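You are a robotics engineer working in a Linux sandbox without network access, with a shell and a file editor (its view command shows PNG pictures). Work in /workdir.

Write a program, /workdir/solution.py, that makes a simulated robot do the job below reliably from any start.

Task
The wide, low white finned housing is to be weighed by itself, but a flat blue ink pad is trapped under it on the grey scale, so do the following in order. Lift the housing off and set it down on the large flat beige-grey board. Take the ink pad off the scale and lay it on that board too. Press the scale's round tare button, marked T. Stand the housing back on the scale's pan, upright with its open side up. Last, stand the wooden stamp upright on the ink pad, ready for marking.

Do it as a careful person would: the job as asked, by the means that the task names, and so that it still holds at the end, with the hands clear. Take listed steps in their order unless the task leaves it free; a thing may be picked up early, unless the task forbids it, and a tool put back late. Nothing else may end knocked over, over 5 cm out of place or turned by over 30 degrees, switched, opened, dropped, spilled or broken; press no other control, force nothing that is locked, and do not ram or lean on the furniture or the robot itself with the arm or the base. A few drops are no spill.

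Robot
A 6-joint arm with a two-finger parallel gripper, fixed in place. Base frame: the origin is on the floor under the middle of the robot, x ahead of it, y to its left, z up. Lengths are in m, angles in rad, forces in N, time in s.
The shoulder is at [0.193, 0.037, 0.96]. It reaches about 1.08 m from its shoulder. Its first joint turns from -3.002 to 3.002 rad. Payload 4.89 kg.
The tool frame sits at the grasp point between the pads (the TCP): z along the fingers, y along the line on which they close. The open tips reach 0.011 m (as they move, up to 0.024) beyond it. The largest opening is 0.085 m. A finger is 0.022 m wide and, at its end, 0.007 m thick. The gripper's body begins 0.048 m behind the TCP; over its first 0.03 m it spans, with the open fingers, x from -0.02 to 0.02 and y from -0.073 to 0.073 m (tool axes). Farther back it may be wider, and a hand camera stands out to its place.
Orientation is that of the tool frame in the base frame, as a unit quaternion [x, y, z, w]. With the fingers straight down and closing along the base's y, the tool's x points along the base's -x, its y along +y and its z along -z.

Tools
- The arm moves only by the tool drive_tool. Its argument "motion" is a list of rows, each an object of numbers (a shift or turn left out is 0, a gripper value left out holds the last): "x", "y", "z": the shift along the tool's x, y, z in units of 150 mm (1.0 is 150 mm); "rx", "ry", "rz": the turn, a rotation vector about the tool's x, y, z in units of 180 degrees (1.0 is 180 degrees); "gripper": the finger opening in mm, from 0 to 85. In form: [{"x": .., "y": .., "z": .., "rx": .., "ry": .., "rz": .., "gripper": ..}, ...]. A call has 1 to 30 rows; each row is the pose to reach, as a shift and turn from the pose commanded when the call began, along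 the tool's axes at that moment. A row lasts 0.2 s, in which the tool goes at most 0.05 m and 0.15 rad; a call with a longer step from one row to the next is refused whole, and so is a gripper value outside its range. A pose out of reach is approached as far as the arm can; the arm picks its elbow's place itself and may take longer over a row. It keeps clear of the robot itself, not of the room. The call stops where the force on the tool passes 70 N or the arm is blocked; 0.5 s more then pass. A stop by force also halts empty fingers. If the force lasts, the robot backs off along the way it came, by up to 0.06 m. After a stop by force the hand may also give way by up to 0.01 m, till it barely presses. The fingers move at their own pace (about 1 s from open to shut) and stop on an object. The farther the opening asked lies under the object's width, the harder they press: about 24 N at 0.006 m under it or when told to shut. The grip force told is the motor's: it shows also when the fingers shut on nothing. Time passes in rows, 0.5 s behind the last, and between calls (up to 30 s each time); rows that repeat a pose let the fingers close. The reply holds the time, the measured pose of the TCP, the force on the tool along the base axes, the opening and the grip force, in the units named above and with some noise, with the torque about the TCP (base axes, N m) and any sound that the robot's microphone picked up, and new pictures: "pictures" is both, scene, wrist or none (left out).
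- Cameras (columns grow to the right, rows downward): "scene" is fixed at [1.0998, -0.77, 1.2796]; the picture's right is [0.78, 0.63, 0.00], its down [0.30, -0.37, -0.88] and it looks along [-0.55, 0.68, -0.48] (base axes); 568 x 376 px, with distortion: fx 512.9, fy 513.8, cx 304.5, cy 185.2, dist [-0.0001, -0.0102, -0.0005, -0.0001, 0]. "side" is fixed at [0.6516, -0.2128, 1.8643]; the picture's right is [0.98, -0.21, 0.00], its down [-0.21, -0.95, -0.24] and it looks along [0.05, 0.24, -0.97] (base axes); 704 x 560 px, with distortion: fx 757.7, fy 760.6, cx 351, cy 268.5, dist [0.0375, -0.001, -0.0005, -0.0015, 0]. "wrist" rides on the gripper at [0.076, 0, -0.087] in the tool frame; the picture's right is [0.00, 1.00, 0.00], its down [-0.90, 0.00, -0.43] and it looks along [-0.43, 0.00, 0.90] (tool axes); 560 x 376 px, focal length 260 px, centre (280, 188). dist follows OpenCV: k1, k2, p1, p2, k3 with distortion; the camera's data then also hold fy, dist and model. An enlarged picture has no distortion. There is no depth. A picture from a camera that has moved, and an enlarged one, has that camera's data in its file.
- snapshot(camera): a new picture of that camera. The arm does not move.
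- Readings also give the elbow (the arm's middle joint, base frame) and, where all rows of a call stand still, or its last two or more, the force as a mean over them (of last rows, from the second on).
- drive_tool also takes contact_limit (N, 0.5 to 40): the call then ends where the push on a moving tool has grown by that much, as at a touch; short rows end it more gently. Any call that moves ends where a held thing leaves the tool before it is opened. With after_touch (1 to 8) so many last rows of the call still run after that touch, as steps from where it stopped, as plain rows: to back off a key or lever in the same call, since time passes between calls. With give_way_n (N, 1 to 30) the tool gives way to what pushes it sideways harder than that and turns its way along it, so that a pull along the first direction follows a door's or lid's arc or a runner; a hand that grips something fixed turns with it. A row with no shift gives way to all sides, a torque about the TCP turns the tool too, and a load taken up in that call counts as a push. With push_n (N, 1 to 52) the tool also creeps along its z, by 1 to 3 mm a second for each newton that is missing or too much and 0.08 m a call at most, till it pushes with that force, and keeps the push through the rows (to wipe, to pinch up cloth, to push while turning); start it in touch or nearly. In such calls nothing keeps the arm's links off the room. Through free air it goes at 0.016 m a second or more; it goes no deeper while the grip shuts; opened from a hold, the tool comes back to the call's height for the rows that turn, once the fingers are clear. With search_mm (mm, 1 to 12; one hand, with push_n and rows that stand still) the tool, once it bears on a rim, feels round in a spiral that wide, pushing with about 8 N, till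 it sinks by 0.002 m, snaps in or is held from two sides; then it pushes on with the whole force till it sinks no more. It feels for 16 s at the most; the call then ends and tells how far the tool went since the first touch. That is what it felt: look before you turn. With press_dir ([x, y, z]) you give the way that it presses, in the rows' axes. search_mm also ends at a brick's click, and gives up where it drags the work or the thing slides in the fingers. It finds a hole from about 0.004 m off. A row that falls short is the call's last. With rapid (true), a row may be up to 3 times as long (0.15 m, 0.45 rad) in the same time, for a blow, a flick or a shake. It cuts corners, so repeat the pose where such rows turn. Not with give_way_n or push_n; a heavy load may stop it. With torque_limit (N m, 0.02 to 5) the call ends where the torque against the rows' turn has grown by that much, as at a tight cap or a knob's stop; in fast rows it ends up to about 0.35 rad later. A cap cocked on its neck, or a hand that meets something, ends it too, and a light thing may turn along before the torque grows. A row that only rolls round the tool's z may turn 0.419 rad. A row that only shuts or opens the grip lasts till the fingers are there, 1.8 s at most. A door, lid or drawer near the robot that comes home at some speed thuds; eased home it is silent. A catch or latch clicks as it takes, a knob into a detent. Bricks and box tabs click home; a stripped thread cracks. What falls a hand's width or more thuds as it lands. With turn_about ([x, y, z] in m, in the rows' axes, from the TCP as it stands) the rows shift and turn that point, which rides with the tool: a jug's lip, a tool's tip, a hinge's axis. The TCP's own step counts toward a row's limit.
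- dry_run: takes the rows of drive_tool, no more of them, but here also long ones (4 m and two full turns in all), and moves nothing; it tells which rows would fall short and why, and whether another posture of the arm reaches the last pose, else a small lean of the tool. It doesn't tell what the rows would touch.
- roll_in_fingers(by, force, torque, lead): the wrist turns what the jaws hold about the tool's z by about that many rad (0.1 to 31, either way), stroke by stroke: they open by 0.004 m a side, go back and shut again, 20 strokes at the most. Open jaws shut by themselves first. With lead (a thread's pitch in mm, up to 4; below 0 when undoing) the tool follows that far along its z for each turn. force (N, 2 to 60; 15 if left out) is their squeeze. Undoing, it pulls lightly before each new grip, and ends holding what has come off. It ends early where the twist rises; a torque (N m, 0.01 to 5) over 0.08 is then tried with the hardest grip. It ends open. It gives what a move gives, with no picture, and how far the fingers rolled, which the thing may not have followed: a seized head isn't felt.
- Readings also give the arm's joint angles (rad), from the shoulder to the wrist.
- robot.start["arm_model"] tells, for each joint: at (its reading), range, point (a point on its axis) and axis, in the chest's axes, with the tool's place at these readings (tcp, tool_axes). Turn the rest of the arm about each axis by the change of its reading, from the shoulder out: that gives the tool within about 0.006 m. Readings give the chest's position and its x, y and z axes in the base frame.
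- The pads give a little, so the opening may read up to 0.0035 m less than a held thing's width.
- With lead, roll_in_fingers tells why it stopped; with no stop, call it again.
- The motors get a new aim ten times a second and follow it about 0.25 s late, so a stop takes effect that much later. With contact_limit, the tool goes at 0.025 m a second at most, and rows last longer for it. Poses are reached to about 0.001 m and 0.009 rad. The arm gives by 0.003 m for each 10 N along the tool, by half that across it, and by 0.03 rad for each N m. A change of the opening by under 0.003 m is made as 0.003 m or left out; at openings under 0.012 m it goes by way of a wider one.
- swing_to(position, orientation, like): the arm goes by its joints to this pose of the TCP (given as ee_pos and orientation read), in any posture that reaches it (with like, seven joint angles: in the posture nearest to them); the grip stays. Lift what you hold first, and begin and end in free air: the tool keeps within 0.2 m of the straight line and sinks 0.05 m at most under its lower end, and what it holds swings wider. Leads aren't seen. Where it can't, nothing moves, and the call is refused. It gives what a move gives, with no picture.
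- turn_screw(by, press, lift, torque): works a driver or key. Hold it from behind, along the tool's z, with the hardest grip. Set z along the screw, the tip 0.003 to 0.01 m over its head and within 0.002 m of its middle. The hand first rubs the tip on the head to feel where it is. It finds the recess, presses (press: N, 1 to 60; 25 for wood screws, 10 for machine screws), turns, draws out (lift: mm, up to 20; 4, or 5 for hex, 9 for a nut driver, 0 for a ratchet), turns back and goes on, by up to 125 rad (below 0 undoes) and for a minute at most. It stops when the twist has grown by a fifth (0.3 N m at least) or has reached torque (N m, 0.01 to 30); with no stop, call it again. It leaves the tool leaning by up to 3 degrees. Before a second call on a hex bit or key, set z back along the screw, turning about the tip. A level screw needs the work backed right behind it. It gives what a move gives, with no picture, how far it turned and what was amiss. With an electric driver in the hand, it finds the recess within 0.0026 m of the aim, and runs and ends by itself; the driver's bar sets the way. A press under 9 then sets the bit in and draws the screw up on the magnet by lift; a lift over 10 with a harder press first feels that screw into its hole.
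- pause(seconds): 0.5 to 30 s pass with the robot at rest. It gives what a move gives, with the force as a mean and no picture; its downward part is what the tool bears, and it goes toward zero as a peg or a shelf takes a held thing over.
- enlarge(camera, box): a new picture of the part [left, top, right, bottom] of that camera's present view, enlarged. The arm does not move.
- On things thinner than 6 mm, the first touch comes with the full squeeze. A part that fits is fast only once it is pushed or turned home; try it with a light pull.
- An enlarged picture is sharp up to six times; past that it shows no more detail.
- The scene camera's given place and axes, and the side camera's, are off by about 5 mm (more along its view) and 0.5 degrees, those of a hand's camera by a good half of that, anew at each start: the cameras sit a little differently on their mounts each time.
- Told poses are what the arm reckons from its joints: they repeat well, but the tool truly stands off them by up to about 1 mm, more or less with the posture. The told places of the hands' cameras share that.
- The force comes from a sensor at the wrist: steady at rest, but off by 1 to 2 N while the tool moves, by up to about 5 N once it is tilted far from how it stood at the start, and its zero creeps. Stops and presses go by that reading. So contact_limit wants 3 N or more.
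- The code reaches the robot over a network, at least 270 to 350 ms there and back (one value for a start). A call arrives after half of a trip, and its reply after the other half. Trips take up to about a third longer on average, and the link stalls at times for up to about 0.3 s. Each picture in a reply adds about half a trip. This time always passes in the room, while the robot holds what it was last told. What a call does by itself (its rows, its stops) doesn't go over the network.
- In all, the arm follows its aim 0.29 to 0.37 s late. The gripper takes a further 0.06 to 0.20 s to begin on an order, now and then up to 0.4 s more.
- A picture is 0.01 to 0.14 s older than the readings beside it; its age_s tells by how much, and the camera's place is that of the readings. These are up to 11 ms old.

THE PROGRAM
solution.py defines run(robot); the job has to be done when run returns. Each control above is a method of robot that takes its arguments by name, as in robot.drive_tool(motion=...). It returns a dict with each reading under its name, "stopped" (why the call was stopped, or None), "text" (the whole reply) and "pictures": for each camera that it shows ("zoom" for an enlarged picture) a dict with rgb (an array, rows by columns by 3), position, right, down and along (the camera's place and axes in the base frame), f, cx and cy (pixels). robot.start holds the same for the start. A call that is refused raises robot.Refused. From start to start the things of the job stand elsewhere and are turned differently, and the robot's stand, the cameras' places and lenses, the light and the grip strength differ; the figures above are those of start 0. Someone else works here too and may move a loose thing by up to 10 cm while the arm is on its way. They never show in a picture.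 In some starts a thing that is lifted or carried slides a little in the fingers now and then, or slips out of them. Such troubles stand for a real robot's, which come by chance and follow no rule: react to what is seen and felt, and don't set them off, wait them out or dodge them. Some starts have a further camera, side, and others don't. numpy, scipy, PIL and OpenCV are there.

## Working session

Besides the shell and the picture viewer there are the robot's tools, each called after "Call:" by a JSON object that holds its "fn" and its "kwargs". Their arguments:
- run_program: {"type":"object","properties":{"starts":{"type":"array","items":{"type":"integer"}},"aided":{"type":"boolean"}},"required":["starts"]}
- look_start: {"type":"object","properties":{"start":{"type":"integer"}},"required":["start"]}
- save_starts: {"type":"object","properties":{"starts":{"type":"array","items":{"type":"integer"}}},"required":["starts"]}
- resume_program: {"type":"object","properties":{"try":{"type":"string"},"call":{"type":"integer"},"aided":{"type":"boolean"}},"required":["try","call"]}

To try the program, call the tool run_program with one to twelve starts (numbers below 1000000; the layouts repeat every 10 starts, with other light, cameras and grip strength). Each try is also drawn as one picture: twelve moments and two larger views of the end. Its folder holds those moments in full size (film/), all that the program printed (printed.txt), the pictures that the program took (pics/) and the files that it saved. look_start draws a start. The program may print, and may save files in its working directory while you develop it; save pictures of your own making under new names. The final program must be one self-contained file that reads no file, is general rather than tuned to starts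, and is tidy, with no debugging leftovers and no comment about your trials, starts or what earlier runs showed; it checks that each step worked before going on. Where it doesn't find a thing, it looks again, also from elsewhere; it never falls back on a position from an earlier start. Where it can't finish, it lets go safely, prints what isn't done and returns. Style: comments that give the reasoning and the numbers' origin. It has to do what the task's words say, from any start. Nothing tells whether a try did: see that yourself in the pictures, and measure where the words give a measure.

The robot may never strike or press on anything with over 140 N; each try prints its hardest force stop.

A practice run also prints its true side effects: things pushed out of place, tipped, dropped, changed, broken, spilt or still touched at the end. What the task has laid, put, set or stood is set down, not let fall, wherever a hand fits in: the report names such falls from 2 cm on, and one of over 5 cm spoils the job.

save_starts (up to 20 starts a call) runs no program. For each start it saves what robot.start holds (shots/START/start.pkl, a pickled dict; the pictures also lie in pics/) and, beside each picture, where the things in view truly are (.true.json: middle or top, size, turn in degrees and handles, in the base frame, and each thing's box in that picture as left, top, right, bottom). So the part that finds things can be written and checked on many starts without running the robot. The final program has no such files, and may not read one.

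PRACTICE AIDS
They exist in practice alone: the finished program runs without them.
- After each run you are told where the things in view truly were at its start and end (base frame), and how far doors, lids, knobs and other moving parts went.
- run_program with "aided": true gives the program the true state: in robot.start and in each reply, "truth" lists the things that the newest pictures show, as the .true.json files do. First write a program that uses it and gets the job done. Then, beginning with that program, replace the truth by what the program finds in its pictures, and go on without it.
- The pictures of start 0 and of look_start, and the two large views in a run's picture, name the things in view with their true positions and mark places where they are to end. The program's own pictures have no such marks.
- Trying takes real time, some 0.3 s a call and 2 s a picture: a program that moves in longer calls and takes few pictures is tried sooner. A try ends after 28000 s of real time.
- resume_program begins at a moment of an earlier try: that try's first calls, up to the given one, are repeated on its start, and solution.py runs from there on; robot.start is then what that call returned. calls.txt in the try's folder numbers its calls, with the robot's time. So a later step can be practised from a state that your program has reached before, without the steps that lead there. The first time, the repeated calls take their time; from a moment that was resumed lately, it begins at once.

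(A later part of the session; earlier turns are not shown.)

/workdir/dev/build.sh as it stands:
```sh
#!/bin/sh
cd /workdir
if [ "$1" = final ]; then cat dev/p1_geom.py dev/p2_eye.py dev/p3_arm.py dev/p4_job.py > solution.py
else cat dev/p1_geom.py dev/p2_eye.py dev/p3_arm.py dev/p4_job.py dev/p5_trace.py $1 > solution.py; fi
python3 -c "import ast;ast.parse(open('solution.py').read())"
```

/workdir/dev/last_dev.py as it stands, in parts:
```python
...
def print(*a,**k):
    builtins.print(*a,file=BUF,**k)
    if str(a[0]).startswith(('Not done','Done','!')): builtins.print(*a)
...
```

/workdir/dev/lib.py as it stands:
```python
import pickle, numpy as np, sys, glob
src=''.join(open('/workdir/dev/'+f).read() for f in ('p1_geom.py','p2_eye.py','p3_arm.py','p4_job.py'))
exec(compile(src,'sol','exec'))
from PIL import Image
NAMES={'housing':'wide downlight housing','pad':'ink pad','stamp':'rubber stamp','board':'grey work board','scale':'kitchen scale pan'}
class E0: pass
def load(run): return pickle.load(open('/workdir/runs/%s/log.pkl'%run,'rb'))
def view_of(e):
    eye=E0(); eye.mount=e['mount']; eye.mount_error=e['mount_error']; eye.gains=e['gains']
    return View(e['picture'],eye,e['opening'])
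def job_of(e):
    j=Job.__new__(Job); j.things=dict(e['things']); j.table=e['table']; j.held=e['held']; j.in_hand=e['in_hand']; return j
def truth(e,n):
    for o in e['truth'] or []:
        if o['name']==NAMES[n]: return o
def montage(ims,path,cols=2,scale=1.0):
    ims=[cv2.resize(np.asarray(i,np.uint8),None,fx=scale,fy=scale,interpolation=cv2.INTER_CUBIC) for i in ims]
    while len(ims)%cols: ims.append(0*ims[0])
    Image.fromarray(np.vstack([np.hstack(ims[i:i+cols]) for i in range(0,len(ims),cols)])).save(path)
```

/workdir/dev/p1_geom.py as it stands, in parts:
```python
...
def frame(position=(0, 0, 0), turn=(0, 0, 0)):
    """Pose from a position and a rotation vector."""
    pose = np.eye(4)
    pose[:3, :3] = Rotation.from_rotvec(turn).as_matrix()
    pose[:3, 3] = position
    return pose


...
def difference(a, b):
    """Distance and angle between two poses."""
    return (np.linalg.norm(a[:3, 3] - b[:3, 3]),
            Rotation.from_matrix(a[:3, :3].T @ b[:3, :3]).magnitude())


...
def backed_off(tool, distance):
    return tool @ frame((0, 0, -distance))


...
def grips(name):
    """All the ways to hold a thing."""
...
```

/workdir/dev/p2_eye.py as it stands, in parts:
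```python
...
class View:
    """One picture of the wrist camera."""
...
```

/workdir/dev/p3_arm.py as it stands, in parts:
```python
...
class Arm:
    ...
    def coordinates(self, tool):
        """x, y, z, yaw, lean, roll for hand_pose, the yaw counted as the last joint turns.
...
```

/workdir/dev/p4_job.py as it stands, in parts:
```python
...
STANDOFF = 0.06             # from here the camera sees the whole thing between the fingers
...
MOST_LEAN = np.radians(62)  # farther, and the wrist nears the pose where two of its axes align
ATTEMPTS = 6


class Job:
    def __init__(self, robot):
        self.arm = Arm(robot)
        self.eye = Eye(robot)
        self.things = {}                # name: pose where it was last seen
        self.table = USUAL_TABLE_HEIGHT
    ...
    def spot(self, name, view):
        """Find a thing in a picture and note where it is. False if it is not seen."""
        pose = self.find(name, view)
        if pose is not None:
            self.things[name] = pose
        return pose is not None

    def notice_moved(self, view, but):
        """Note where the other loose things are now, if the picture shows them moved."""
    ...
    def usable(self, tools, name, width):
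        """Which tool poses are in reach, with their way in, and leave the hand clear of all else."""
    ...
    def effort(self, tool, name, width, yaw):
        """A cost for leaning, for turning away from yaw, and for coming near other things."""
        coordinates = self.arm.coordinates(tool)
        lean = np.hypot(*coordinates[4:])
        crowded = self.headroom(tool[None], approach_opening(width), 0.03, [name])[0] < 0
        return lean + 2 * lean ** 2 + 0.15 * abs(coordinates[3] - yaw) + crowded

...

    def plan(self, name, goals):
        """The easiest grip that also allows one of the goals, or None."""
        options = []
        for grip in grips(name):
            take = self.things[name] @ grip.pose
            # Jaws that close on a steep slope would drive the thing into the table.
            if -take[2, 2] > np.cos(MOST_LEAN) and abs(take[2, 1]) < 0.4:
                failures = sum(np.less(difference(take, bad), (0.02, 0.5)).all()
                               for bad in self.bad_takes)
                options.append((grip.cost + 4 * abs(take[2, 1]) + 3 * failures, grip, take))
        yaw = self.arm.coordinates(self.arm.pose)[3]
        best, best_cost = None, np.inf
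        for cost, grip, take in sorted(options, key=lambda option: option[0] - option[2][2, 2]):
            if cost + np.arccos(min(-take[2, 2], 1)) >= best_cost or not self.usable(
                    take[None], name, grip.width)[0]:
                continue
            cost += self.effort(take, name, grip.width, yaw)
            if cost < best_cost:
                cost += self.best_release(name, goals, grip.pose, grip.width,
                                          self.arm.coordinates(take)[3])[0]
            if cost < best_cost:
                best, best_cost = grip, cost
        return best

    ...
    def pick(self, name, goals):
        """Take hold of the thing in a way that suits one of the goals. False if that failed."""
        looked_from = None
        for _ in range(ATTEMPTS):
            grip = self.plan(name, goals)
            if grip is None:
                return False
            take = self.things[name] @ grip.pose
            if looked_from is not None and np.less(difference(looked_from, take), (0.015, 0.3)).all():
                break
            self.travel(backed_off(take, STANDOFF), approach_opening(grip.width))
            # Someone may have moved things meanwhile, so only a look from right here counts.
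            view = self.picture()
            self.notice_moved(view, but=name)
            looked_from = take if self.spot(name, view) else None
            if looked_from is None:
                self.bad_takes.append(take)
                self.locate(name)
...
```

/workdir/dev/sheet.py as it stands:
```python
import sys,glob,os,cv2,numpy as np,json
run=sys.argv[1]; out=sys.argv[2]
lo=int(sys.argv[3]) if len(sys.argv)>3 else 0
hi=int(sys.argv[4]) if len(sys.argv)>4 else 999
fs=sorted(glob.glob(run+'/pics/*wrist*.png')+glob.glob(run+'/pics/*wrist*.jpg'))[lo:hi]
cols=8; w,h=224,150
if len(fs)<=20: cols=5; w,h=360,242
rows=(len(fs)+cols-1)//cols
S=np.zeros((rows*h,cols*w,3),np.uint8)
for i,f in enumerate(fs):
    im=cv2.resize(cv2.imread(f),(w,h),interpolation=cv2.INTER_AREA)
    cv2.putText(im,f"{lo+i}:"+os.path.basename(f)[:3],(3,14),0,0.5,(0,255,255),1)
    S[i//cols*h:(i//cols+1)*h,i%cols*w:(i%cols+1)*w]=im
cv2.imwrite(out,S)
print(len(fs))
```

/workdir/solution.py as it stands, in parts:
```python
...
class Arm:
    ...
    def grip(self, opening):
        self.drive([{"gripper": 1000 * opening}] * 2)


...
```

```bash
cd /workdir && python3 dev/sheet.py runs/013_start113 /tmp/s113.png && python3 dev/sheet.py runs/013_start114 /tmp/s114.png && python3 - <<'EOF'
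import cv2,glob,numpy as np
rows=[]
for s in range(110,120):
    d=f'runs/013_start{s}'
    f=sorted(glob.glob(d+'/film/*'))
    if s==110: print(f)
    sc=[x for x in f if 'wrist' not in x][-1]
    w=sorted(glob.glob(d+'/pics/*wrist.png'))
    a=cv2.resize(cv2.imread(d+'/film.png')[600:,:640],(450,281),interpolation=cv2.INTER_AREA) if False else cv2.resize(cv2.imread(sc),(450,298),interpolation=cv2.INTER_AREA)
    b=cv2.resize(cv2.imread(w[-5]),(444,298),interpolation=cv2.INTER_AREA)
    im=np.hstack([a,b]); cv2.putText(im,str(s),(5,20),0,0.7,(0,255,255),2); rows.append(im)
cv2.imwrite('/tmp/ends.png',np.vstack([np.hstack(rows[i:i+2]) for i in range(0,10,2)]))
EOF
```

```text
65
68
['runs/013_start110/film/00_0s.png', 'runs/013_start110/film/01_21s.png', 'runs/013_start110/film/02_42s.png', 'runs/013_start110/film/03_60s.png', 'runs/013_start110/film/04_77s.png', 'runs/013_start110/film/05_94s.png', 'runs/013_start110/film/06_112s.png', 'runs/013_start110/film/07_134s.png', 'runs/013_start110/film/08_160s.png', 'runs/013_start110/film/09_190s.png', 'runs/013_start110/film/10_230s.png', 'runs/013_start110/film/11_272s.png']
```

View /tmp/ends.png

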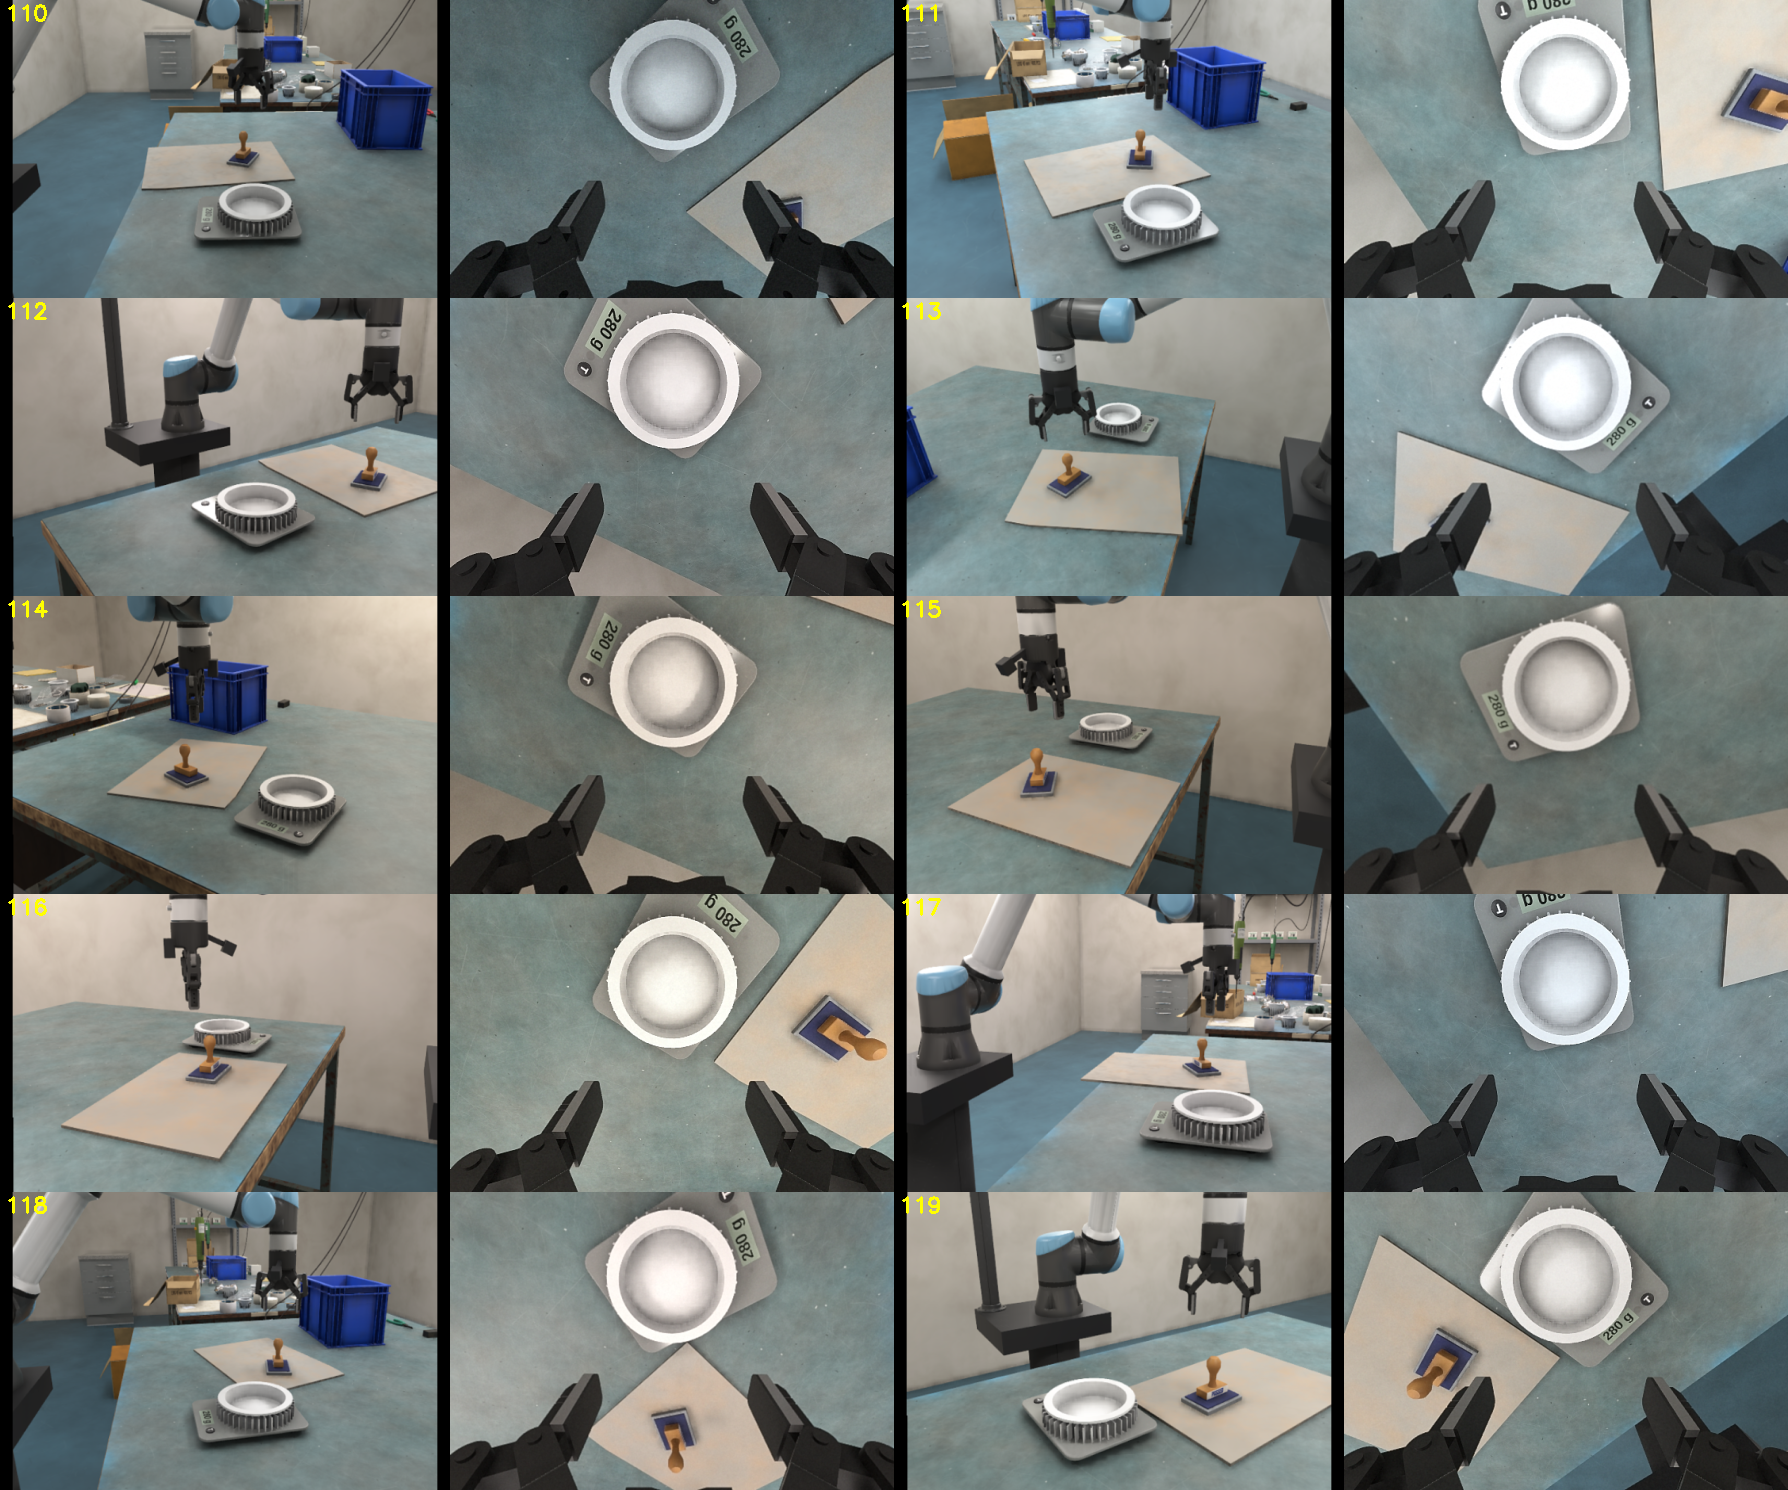

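View /tmp/s113.png

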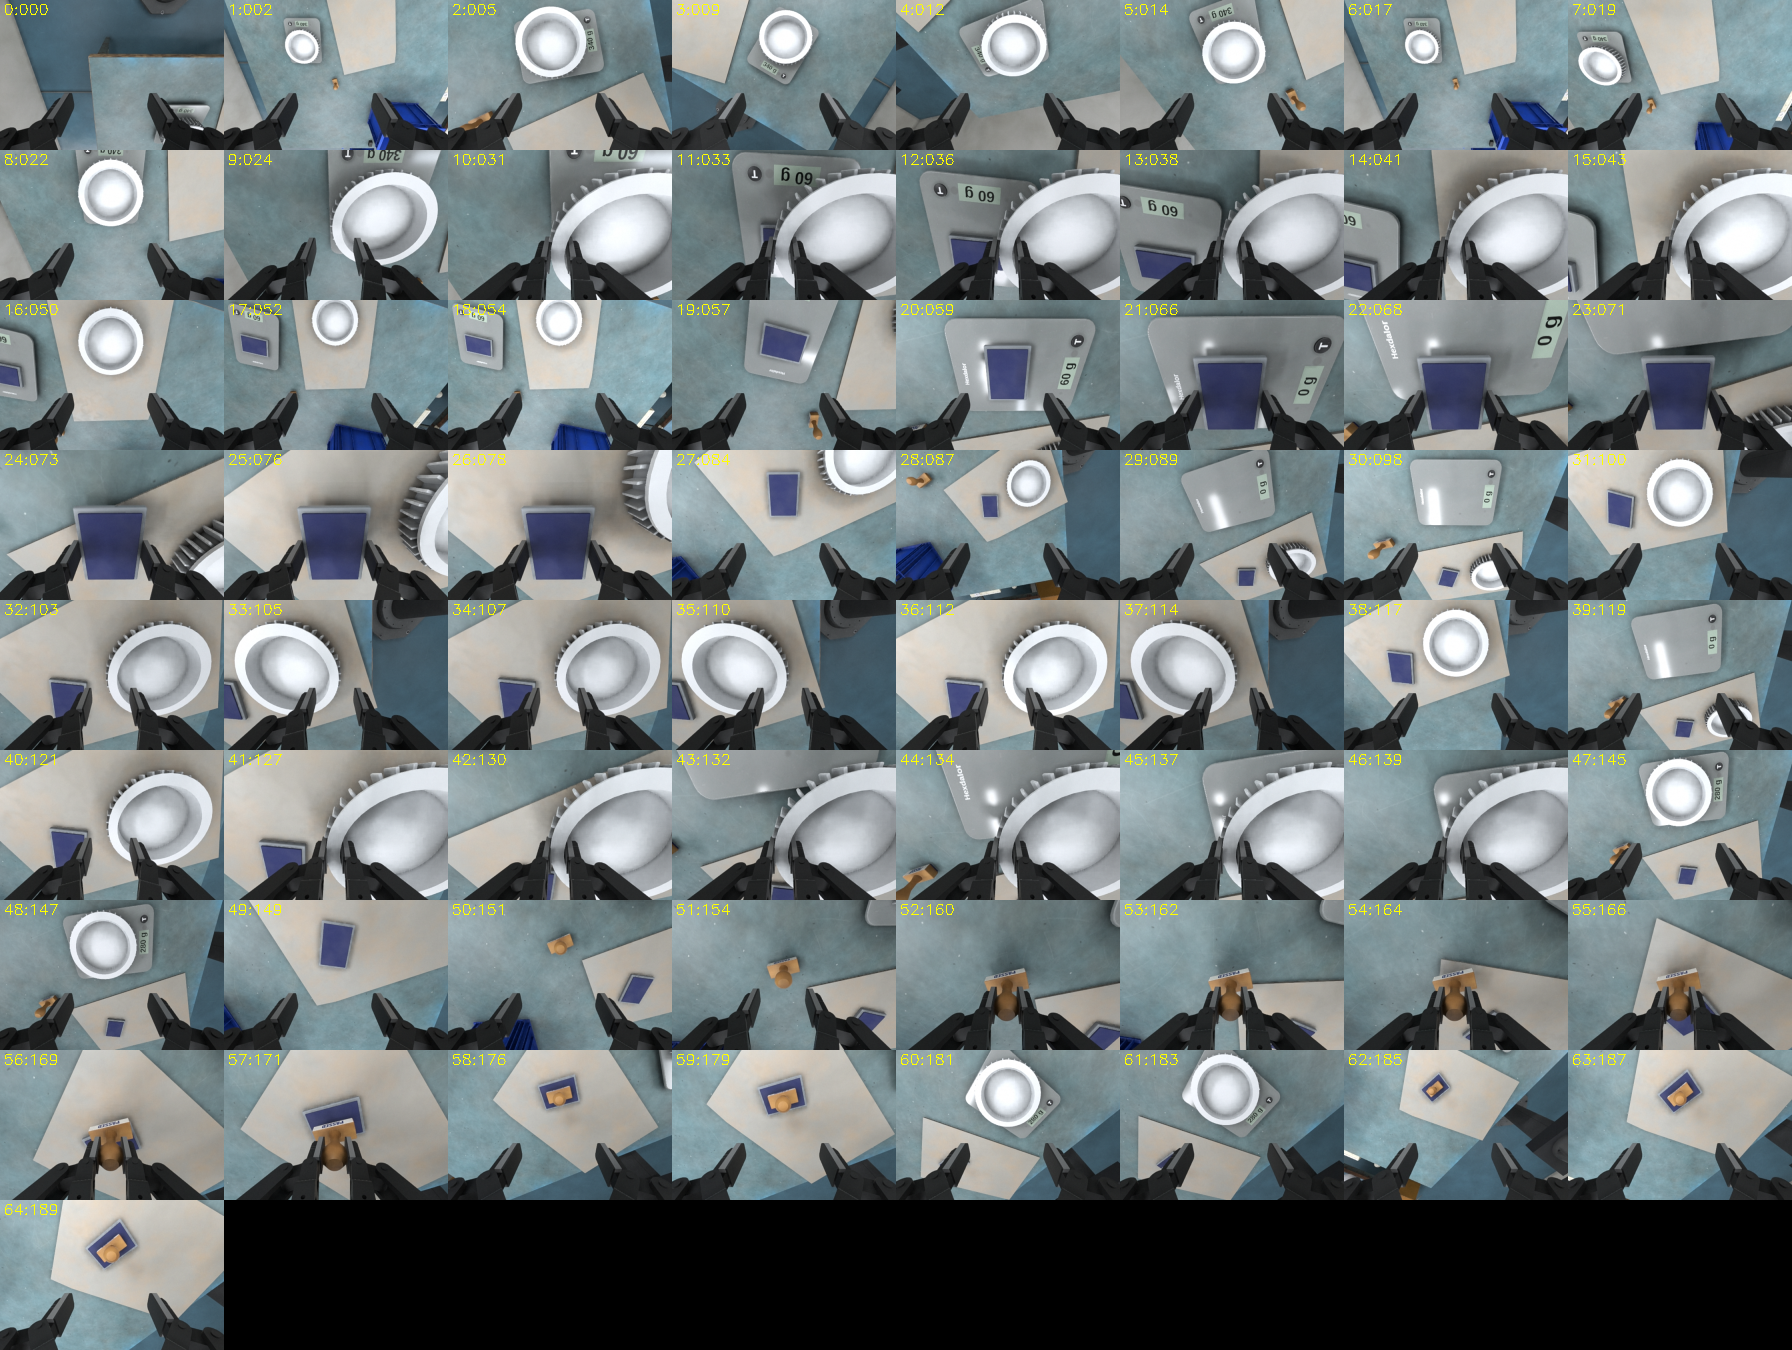

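View /tmp/s114.png

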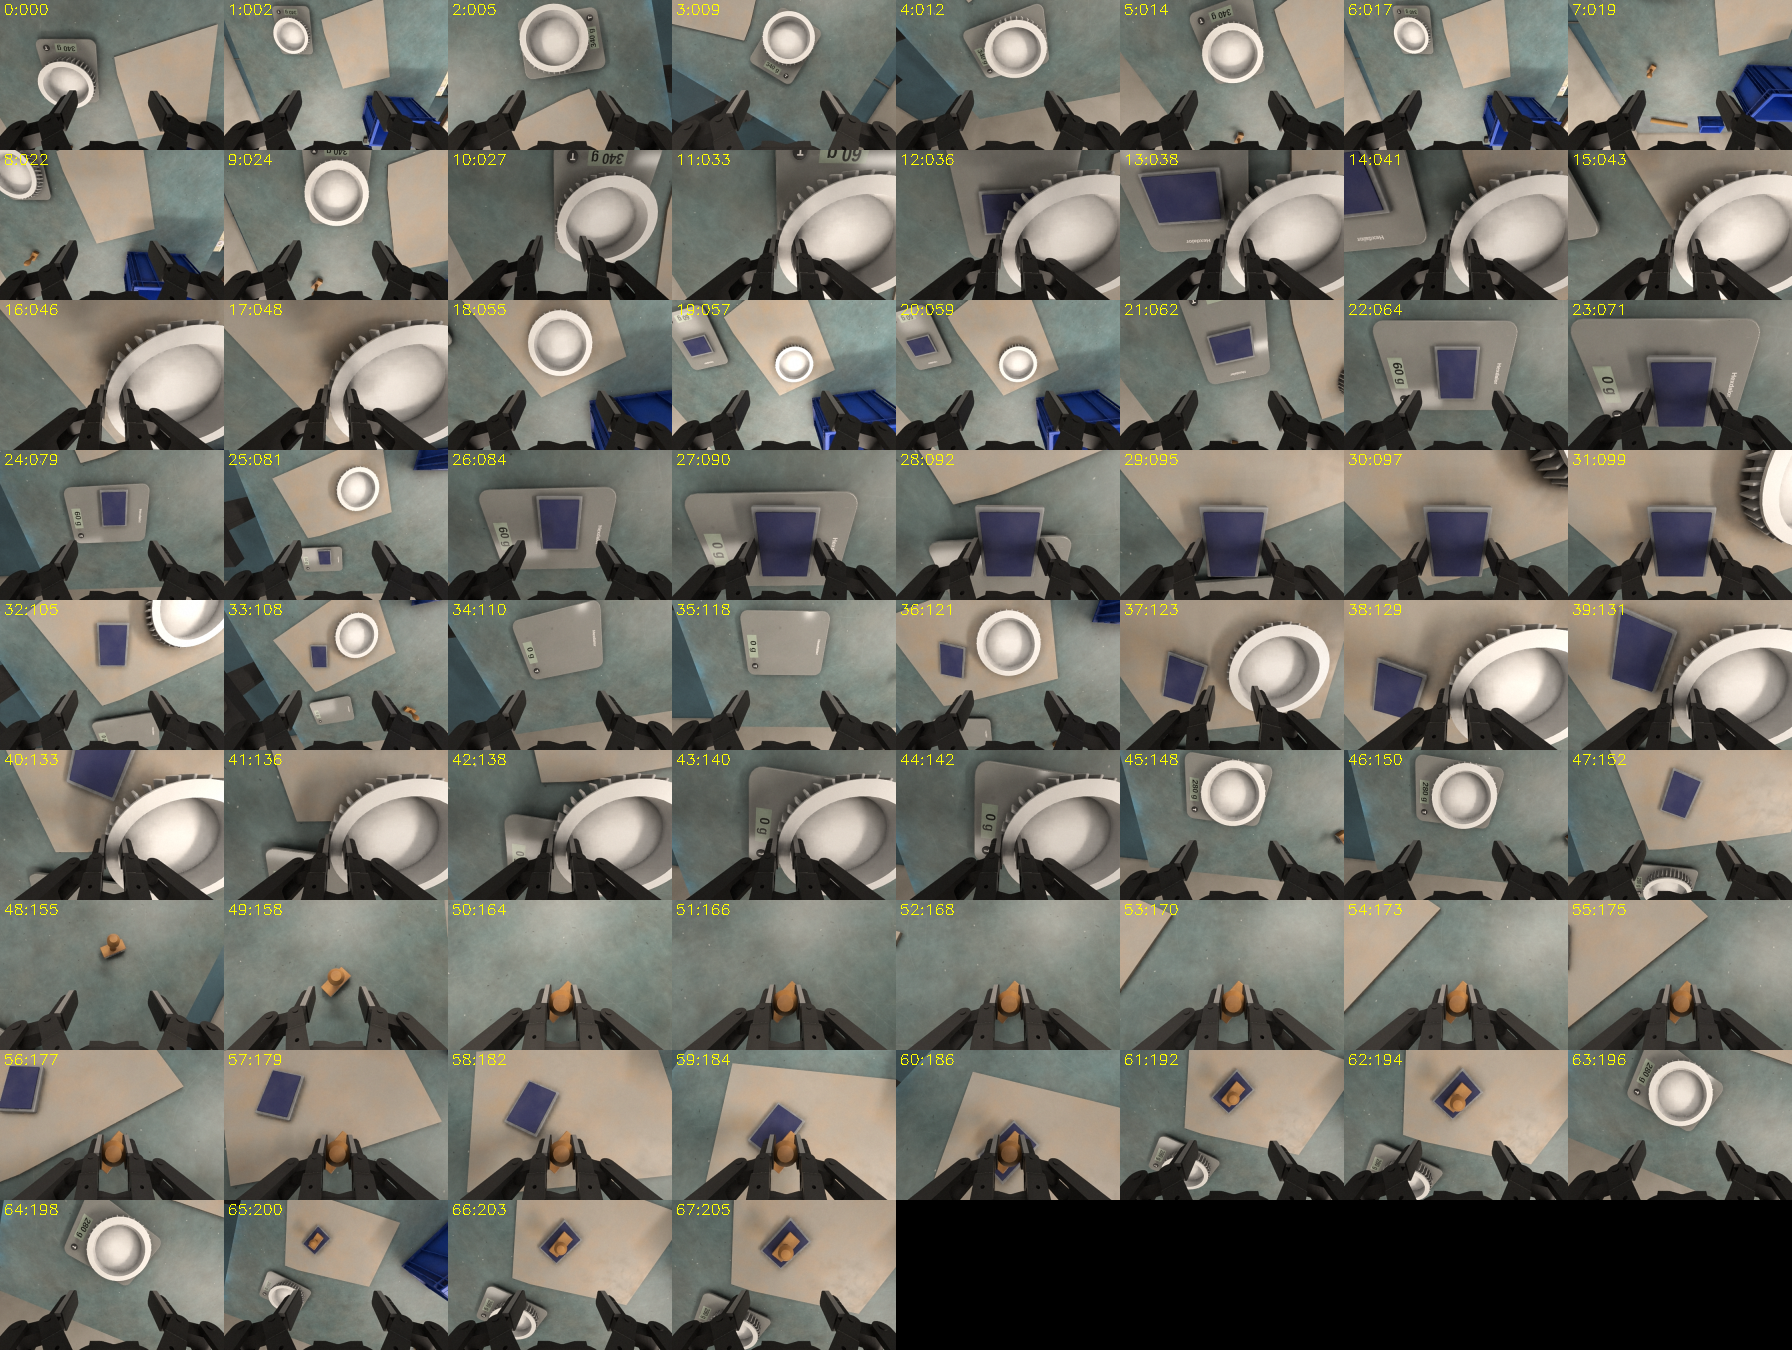

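```bash
cd /workdir && dev/build.sh
```

```text
(no output)
```

Call:
{"fn": "run_program", "kwargs": {"starts": [113], "aided": true}}

```text
start 113: the program ran to its end; ended at 257 s after 144 calls; force stops 0; side effects: none; picture: runs/014_start113/film.png
truly, at the start (base frame, m): wide downlight housing middle [0.698, -0.16, 0.807], turned -90.0 degrees; grey work board middle [0.629, 0.147, 0.763], turned -166.0 degrees; kitchen scale tare button middle [0.594, -0.215, 0.779], slid to -0.0 (shut 0.0, open 0.002); kitchen scale pan top [0.698, -0.16, 0.778], turned -90.0 degrees; rubber stamp middle [0.921, 0.0, 0.797], turned 15.0 degrees; kitchen scale middle [0.68, -0.16, 0.769], turned -90.0 degrees
truly, at the end (base frame, m): wide downlight housing middle [0.699, -0.161, 0.795], turned -74.0 degrees; grey work board middle [0.629, 0.147, 0.763], turned -166.0 degrees; ink pad middle [0.711, 0.166, 0.772], turned -106.0 degrees; kitchen scale tare button middle [0.594, -0.215, 0.779], slid to -0.0 (shut 0.0, open 0.002); kitchen scale pan top [0.698, -0.16, 0.778], turned -90.0 degrees; rubber stamp middle [0.713, 0.165, 0.815], turned 75.0 degrees; kitchen scale middle [0.68, -0.16, 0.769], turned -90.0 degrees
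truly, parts that move: kitchen scale tare button slides from 0 (shut) to 2 (open) mm: -0 at the start, -0 to 2 on the way, -0 at the end
! held stamp 45 [0.018 0.044]
Done: the housing is on the tared scale, and the stamp stands on the pad on the board.
! time 255.9 pictures 57 cpu 32 table 0.7596
```

```bash
cd /workdir && head -20 dev/t7.py; ls shots | head -30; grep -n "picture .* pick" runs/014_start113/trace.txt
```

```text
# planner coverage for the stamp, upright and lying, over the table
from lib import *
from multiprocessing import Pool
from types import SimpleNamespace as NS
start=pickle.load(open('/workdir/shots/4/start.pkl','rb'))
L=load('008_start24'); e=[x for x in L if x['held']=='stamp'][0]
def job():
    j=Job(NS(start=start)); j.things=dict(e['things']); j.table=e['table']; return j
corners=np.concatenate([c for c,_ in STAMP_PARTS])
def one(a):
    x,y,k,yaw=a; j=job()
    p=upright((0,0,0),yaw)@frame(turn=STAMP_RESTS[k][0])@frame((0,0,-0.03))
    p=frame((x,y,j.floor_for('stamp',np.array([x,y,0]))-transform(p,corners)[:,2].min()))@p
    if distance_to('scale',j.things['scale'],transform(p,corners)).min()<0 or distance_to('pad',j.things['pad'],transform(p,corners)).min()<0: return '.'
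    j.things['stamp']=p
    if j.plan('stamp',j.goals('stamp','pad')): return '1'
    return '2' if j.plan('stamp',j.handier_goals(p)) else 'X'
if __name__=='__main__':
    xs=np.arange(0.75,1.21,0.05); ys=(-0.4,-0.3,-0.2,-0.1,0,0.1)
    with Pool(2) as P:
0
1
10
11
12
13
14
15
16
17
18
19
2
3
4
5
6
7
8
9
26:       picture 8 pick
66:       picture 19 pick
114:       picture 31 pick
117:       picture 32 pick
157:       picture 43 pick
```

Call:
{"fn": "save_starts", "kwargs": {"starts": [113]}}

```text
shots/113: start.pkl, pics/000_scene.true.json, pics/000_wrist.true.json, pics/000_side.true.json
```

```bash
cd /workdir/dev && cat > t8.py <<'EOF'
# replay the back-and-forth of the housing's pick from the saved pictures
from lib import *
import json, inspect
from types import SimpleNamespace as NS
start=pickle.load(open('/workdir/shots/113/start.pkl','rb'))
L=load('014_start113'); e=L[31]
j=Job(NS(start=start)); j.things=dict(e['things']); j.table=e['table']
j.eye.mount_error=e['mount_error']; j.eye.gains=e['gains']
def pic(n):
    b='/workdir/runs/013_start113/pics/%03d_wrist'%n
    p=json.load(open(b+'.json')); p['rgb']=np.array(Image.open(b+'.png').convert('RGB')); return p
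for dx in (0,-0.001,0.001):
  print('pad shift',dx); j.things['pad']=frame((dx,0,0))@e['things']['pad']
  for n in (103,105,107,110,112,114):
    v=View(pic(n),j.eye,0.046)
    j.arm.reading={'ee_pos':v.tool[:3,3],'orientation':Rotation.from_matrix(v.tool[:3,:3]).as_quat(),'opening':0.046}
    here=backed_off(v.tool,-STANDOFF)
    mv=j.notice_moved(v,'housing'); ok=j.spot('housing',v)
    goals=j.goals('housing','scale')
    g=j.plan('housing',goals,*([here] if 'looked_from' in inspect.signature(j.plan).parameters else [])); take=j.things['housing']@g.pose
    near=min((j.things['housing']@x.pose for x in grips('housing')),key=lambda t:sum(difference(t,here)))
    print(n,mv,ok,np.round(j.things['housing'][:3,3],4),'next take is %.3f m away'%difference(take,here)[0],'| this grip: usable',j.usable(near[None],'housing',.018)[0],'effort %.2f'%j.effort(near,'housing',.018,j.arm.coordinates(v.tool)[3]))
EOF
python3 t8.py
```

```text
pad shift 0
103 False True [0.5438 0.1243 0.7656] next take is 0.001 m away | this grip: usable True effort 0.00
105 False True [0.5436 0.1243 0.7656] next take is 0.145 m away | this grip: usable True effort 0.00
107 False True [0.5436 0.1242 0.7656] next take is 0.002 m away | this grip: usable True effort 0.00
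110 False True [0.5436 0.1242 0.7656] next take is 0.145 m away | this grip: usable True effort 0.00
112 False True [0.5437 0.1244 0.7656] next take is 0.002 m away | this grip: usable True effort 0.00
114 False True [0.5437 0.1241 0.7656] next take is 0.144 m away | this grip: usable True effort 0.00
pad shift -0.001
103 False True [0.5438 0.1243 0.7656] next take is 0.001 m away | this grip: usable True effort 0.00
105 False True [0.5436 0.1243 0.7656] next take is 0.145 m away | this grip: usable True effort 0.00
107 False True [0.5436 0.1242 0.7656] next take is 0.002 m away | this grip: usable True effort 0.00
110 False True [0.5436 0.1242 0.7656] next take is 0.145 m away | this grip: usable True effort 0.00
112 False True [0.5437 0.1244 0.7656] next take is 0.002 m away | this grip: usable True effort 0.00
114 False True [0.5437 0.1241 0.7656] next take is 0.144 m away | this grip: usable True effort 0.00
pad shift 0.001
103 False True [0.5438 0.1243 0.7656] next take is 0.001 m away | this grip: usable True effort 0.00
105 False True [0.5436 0.1243 0.7656] next take is 0.145 m away | this grip: usable True effort 0.00
107 False True [0.5436 0.1242 0.7656] next take is 0.002 m away | this grip: usable True effort 0.00
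110 False True [0.5436 0.1242 0.7656] next take is 0.145 m away | this grip: usable True effort 0.00
112 False True [0.5437 0.1244 0.7656] next take is 0.002 m away | this grip: usable True effort 0.00
114 False True [0.5437 0.1241 0.7656] next take is 0.144 m away | this grip: usable True effort 0.00
```

```bash
cd /workdir && python3 - <<'EOF'
def sub(f,a,b):
    s=open(f).read(); assert s.count(a)==1,(f,a,s.count(a)); open(f,'w').write(s.replace(a,b))
j='dev/p4_job.py'
sub(j,'''    def plan(self, name, goals):
        """The easiest grip that also allows one of the goals, or None."""
''','''    def plan(self, name, goals, looked_from=None):
        """The easiest grip that also allows one of the goals, or None.

        Leaving the grip that the hand has looked from costs more than being crowded does;
        else two like grips could take turns from one look to the next.
        """
''')
sub(j,'''                options.append((grip.cost + 4 * abs(take[2, 1]) + 3 * failures, grip, take))
''','''                elsewhere = looked_from is not None and not same_take(looked_from, take)
                cost = grip.cost + 4 * abs(take[2, 1]) + 3 * failures + 1.5 * elsewhere
                options.append((cost, grip, take))
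''')
sub(j,'''            grip = self.plan(name, goals)
            if grip is None:
''','''            grip = self.plan(name, goals, looked_from)
            if grip is None:
''')
sub(j,'''            if looked_from is not None and np.less(difference(looked_from, take), (0.015, 0.3)).all():
''','''            if looked_from is not None and same_take(looked_from, take):
''')
sub(j,'''ATTEMPTS = 6

''','''ATTEMPTS = 6


def same_take(a, b):
    """Whether two tool poses for taking a thing are so near that one look serves both."""
    return np.less(difference(a, b), (0.015, 0.3)).all()

''')
EOF
cd dev && python3 t8.py | head -7; cd .. && dev/build.sh final && diff dev/final_v2.py solution.py; dev/build.sh dev/p6_faults.py
```

```text
pad shift 0
103 False True [0.5438 0.1243 0.7656] next take is 0.001 m away | this grip: usable True effort 0.00
105 False True [0.5436 0.1243 0.7656] next take is 0.001 m away | this grip: usable True effort 0.00
107 False True [0.5436 0.1242 0.7656] next take is 0.002 m away | this grip: usable True effort 0.00
110 False True [0.5436 0.1242 0.7656] next take is 0.001 m away | this grip: usable True effort 0.00
112 False True [0.5437 0.1244 0.7656] next take is 0.002 m away | this grip: usable True effort 0.00
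114 False True [0.5437 0.1241 0.7656] next take is 0.001 m away | this grip: usable True effort 0.00
733a734,738
> def same_take(a, b):
>     """Whether two tool poses for taking a thing are so near that one look serves both."""
>     return np.less(difference(a, b), (0.015, 0.3)).all()
> 
> 
952,953c957,962
<     def plan(self, name, goals):
<         """The easiest grip that also allows one of the goals, or None."""
---
>     def plan(self, name, goals, looked_from=None):
>         """The easiest grip that also allows one of the goals, or None.
> 
>         Leaving the grip that the hand has looked from costs more than being crowded does;
>         else two like grips could take turns from one look to the next.
>         """
961c970,972
<                 options.append((grip.cost + 4 * abs(take[2, 1]) + 3 * failures, grip, take))
---
>                 elsewhere = looked_from is not None and not same_take(looked_from, take)
>                 cost = grip.cost + 4 * abs(take[2, 1]) + 3 * failures + 1.5 * elsewhere
>                 options.append((cost, grip, take))
1052c1063
<             grip = self.plan(name, goals)
---
>             grip = self.plan(name, goals, looked_from)
1056c1067
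<             if looked_from is not None and np.less(difference(looked_from, take), (0.015, 0.3)).all():
---
>             if looked_from is not None and same_take(looked_from, take):
```

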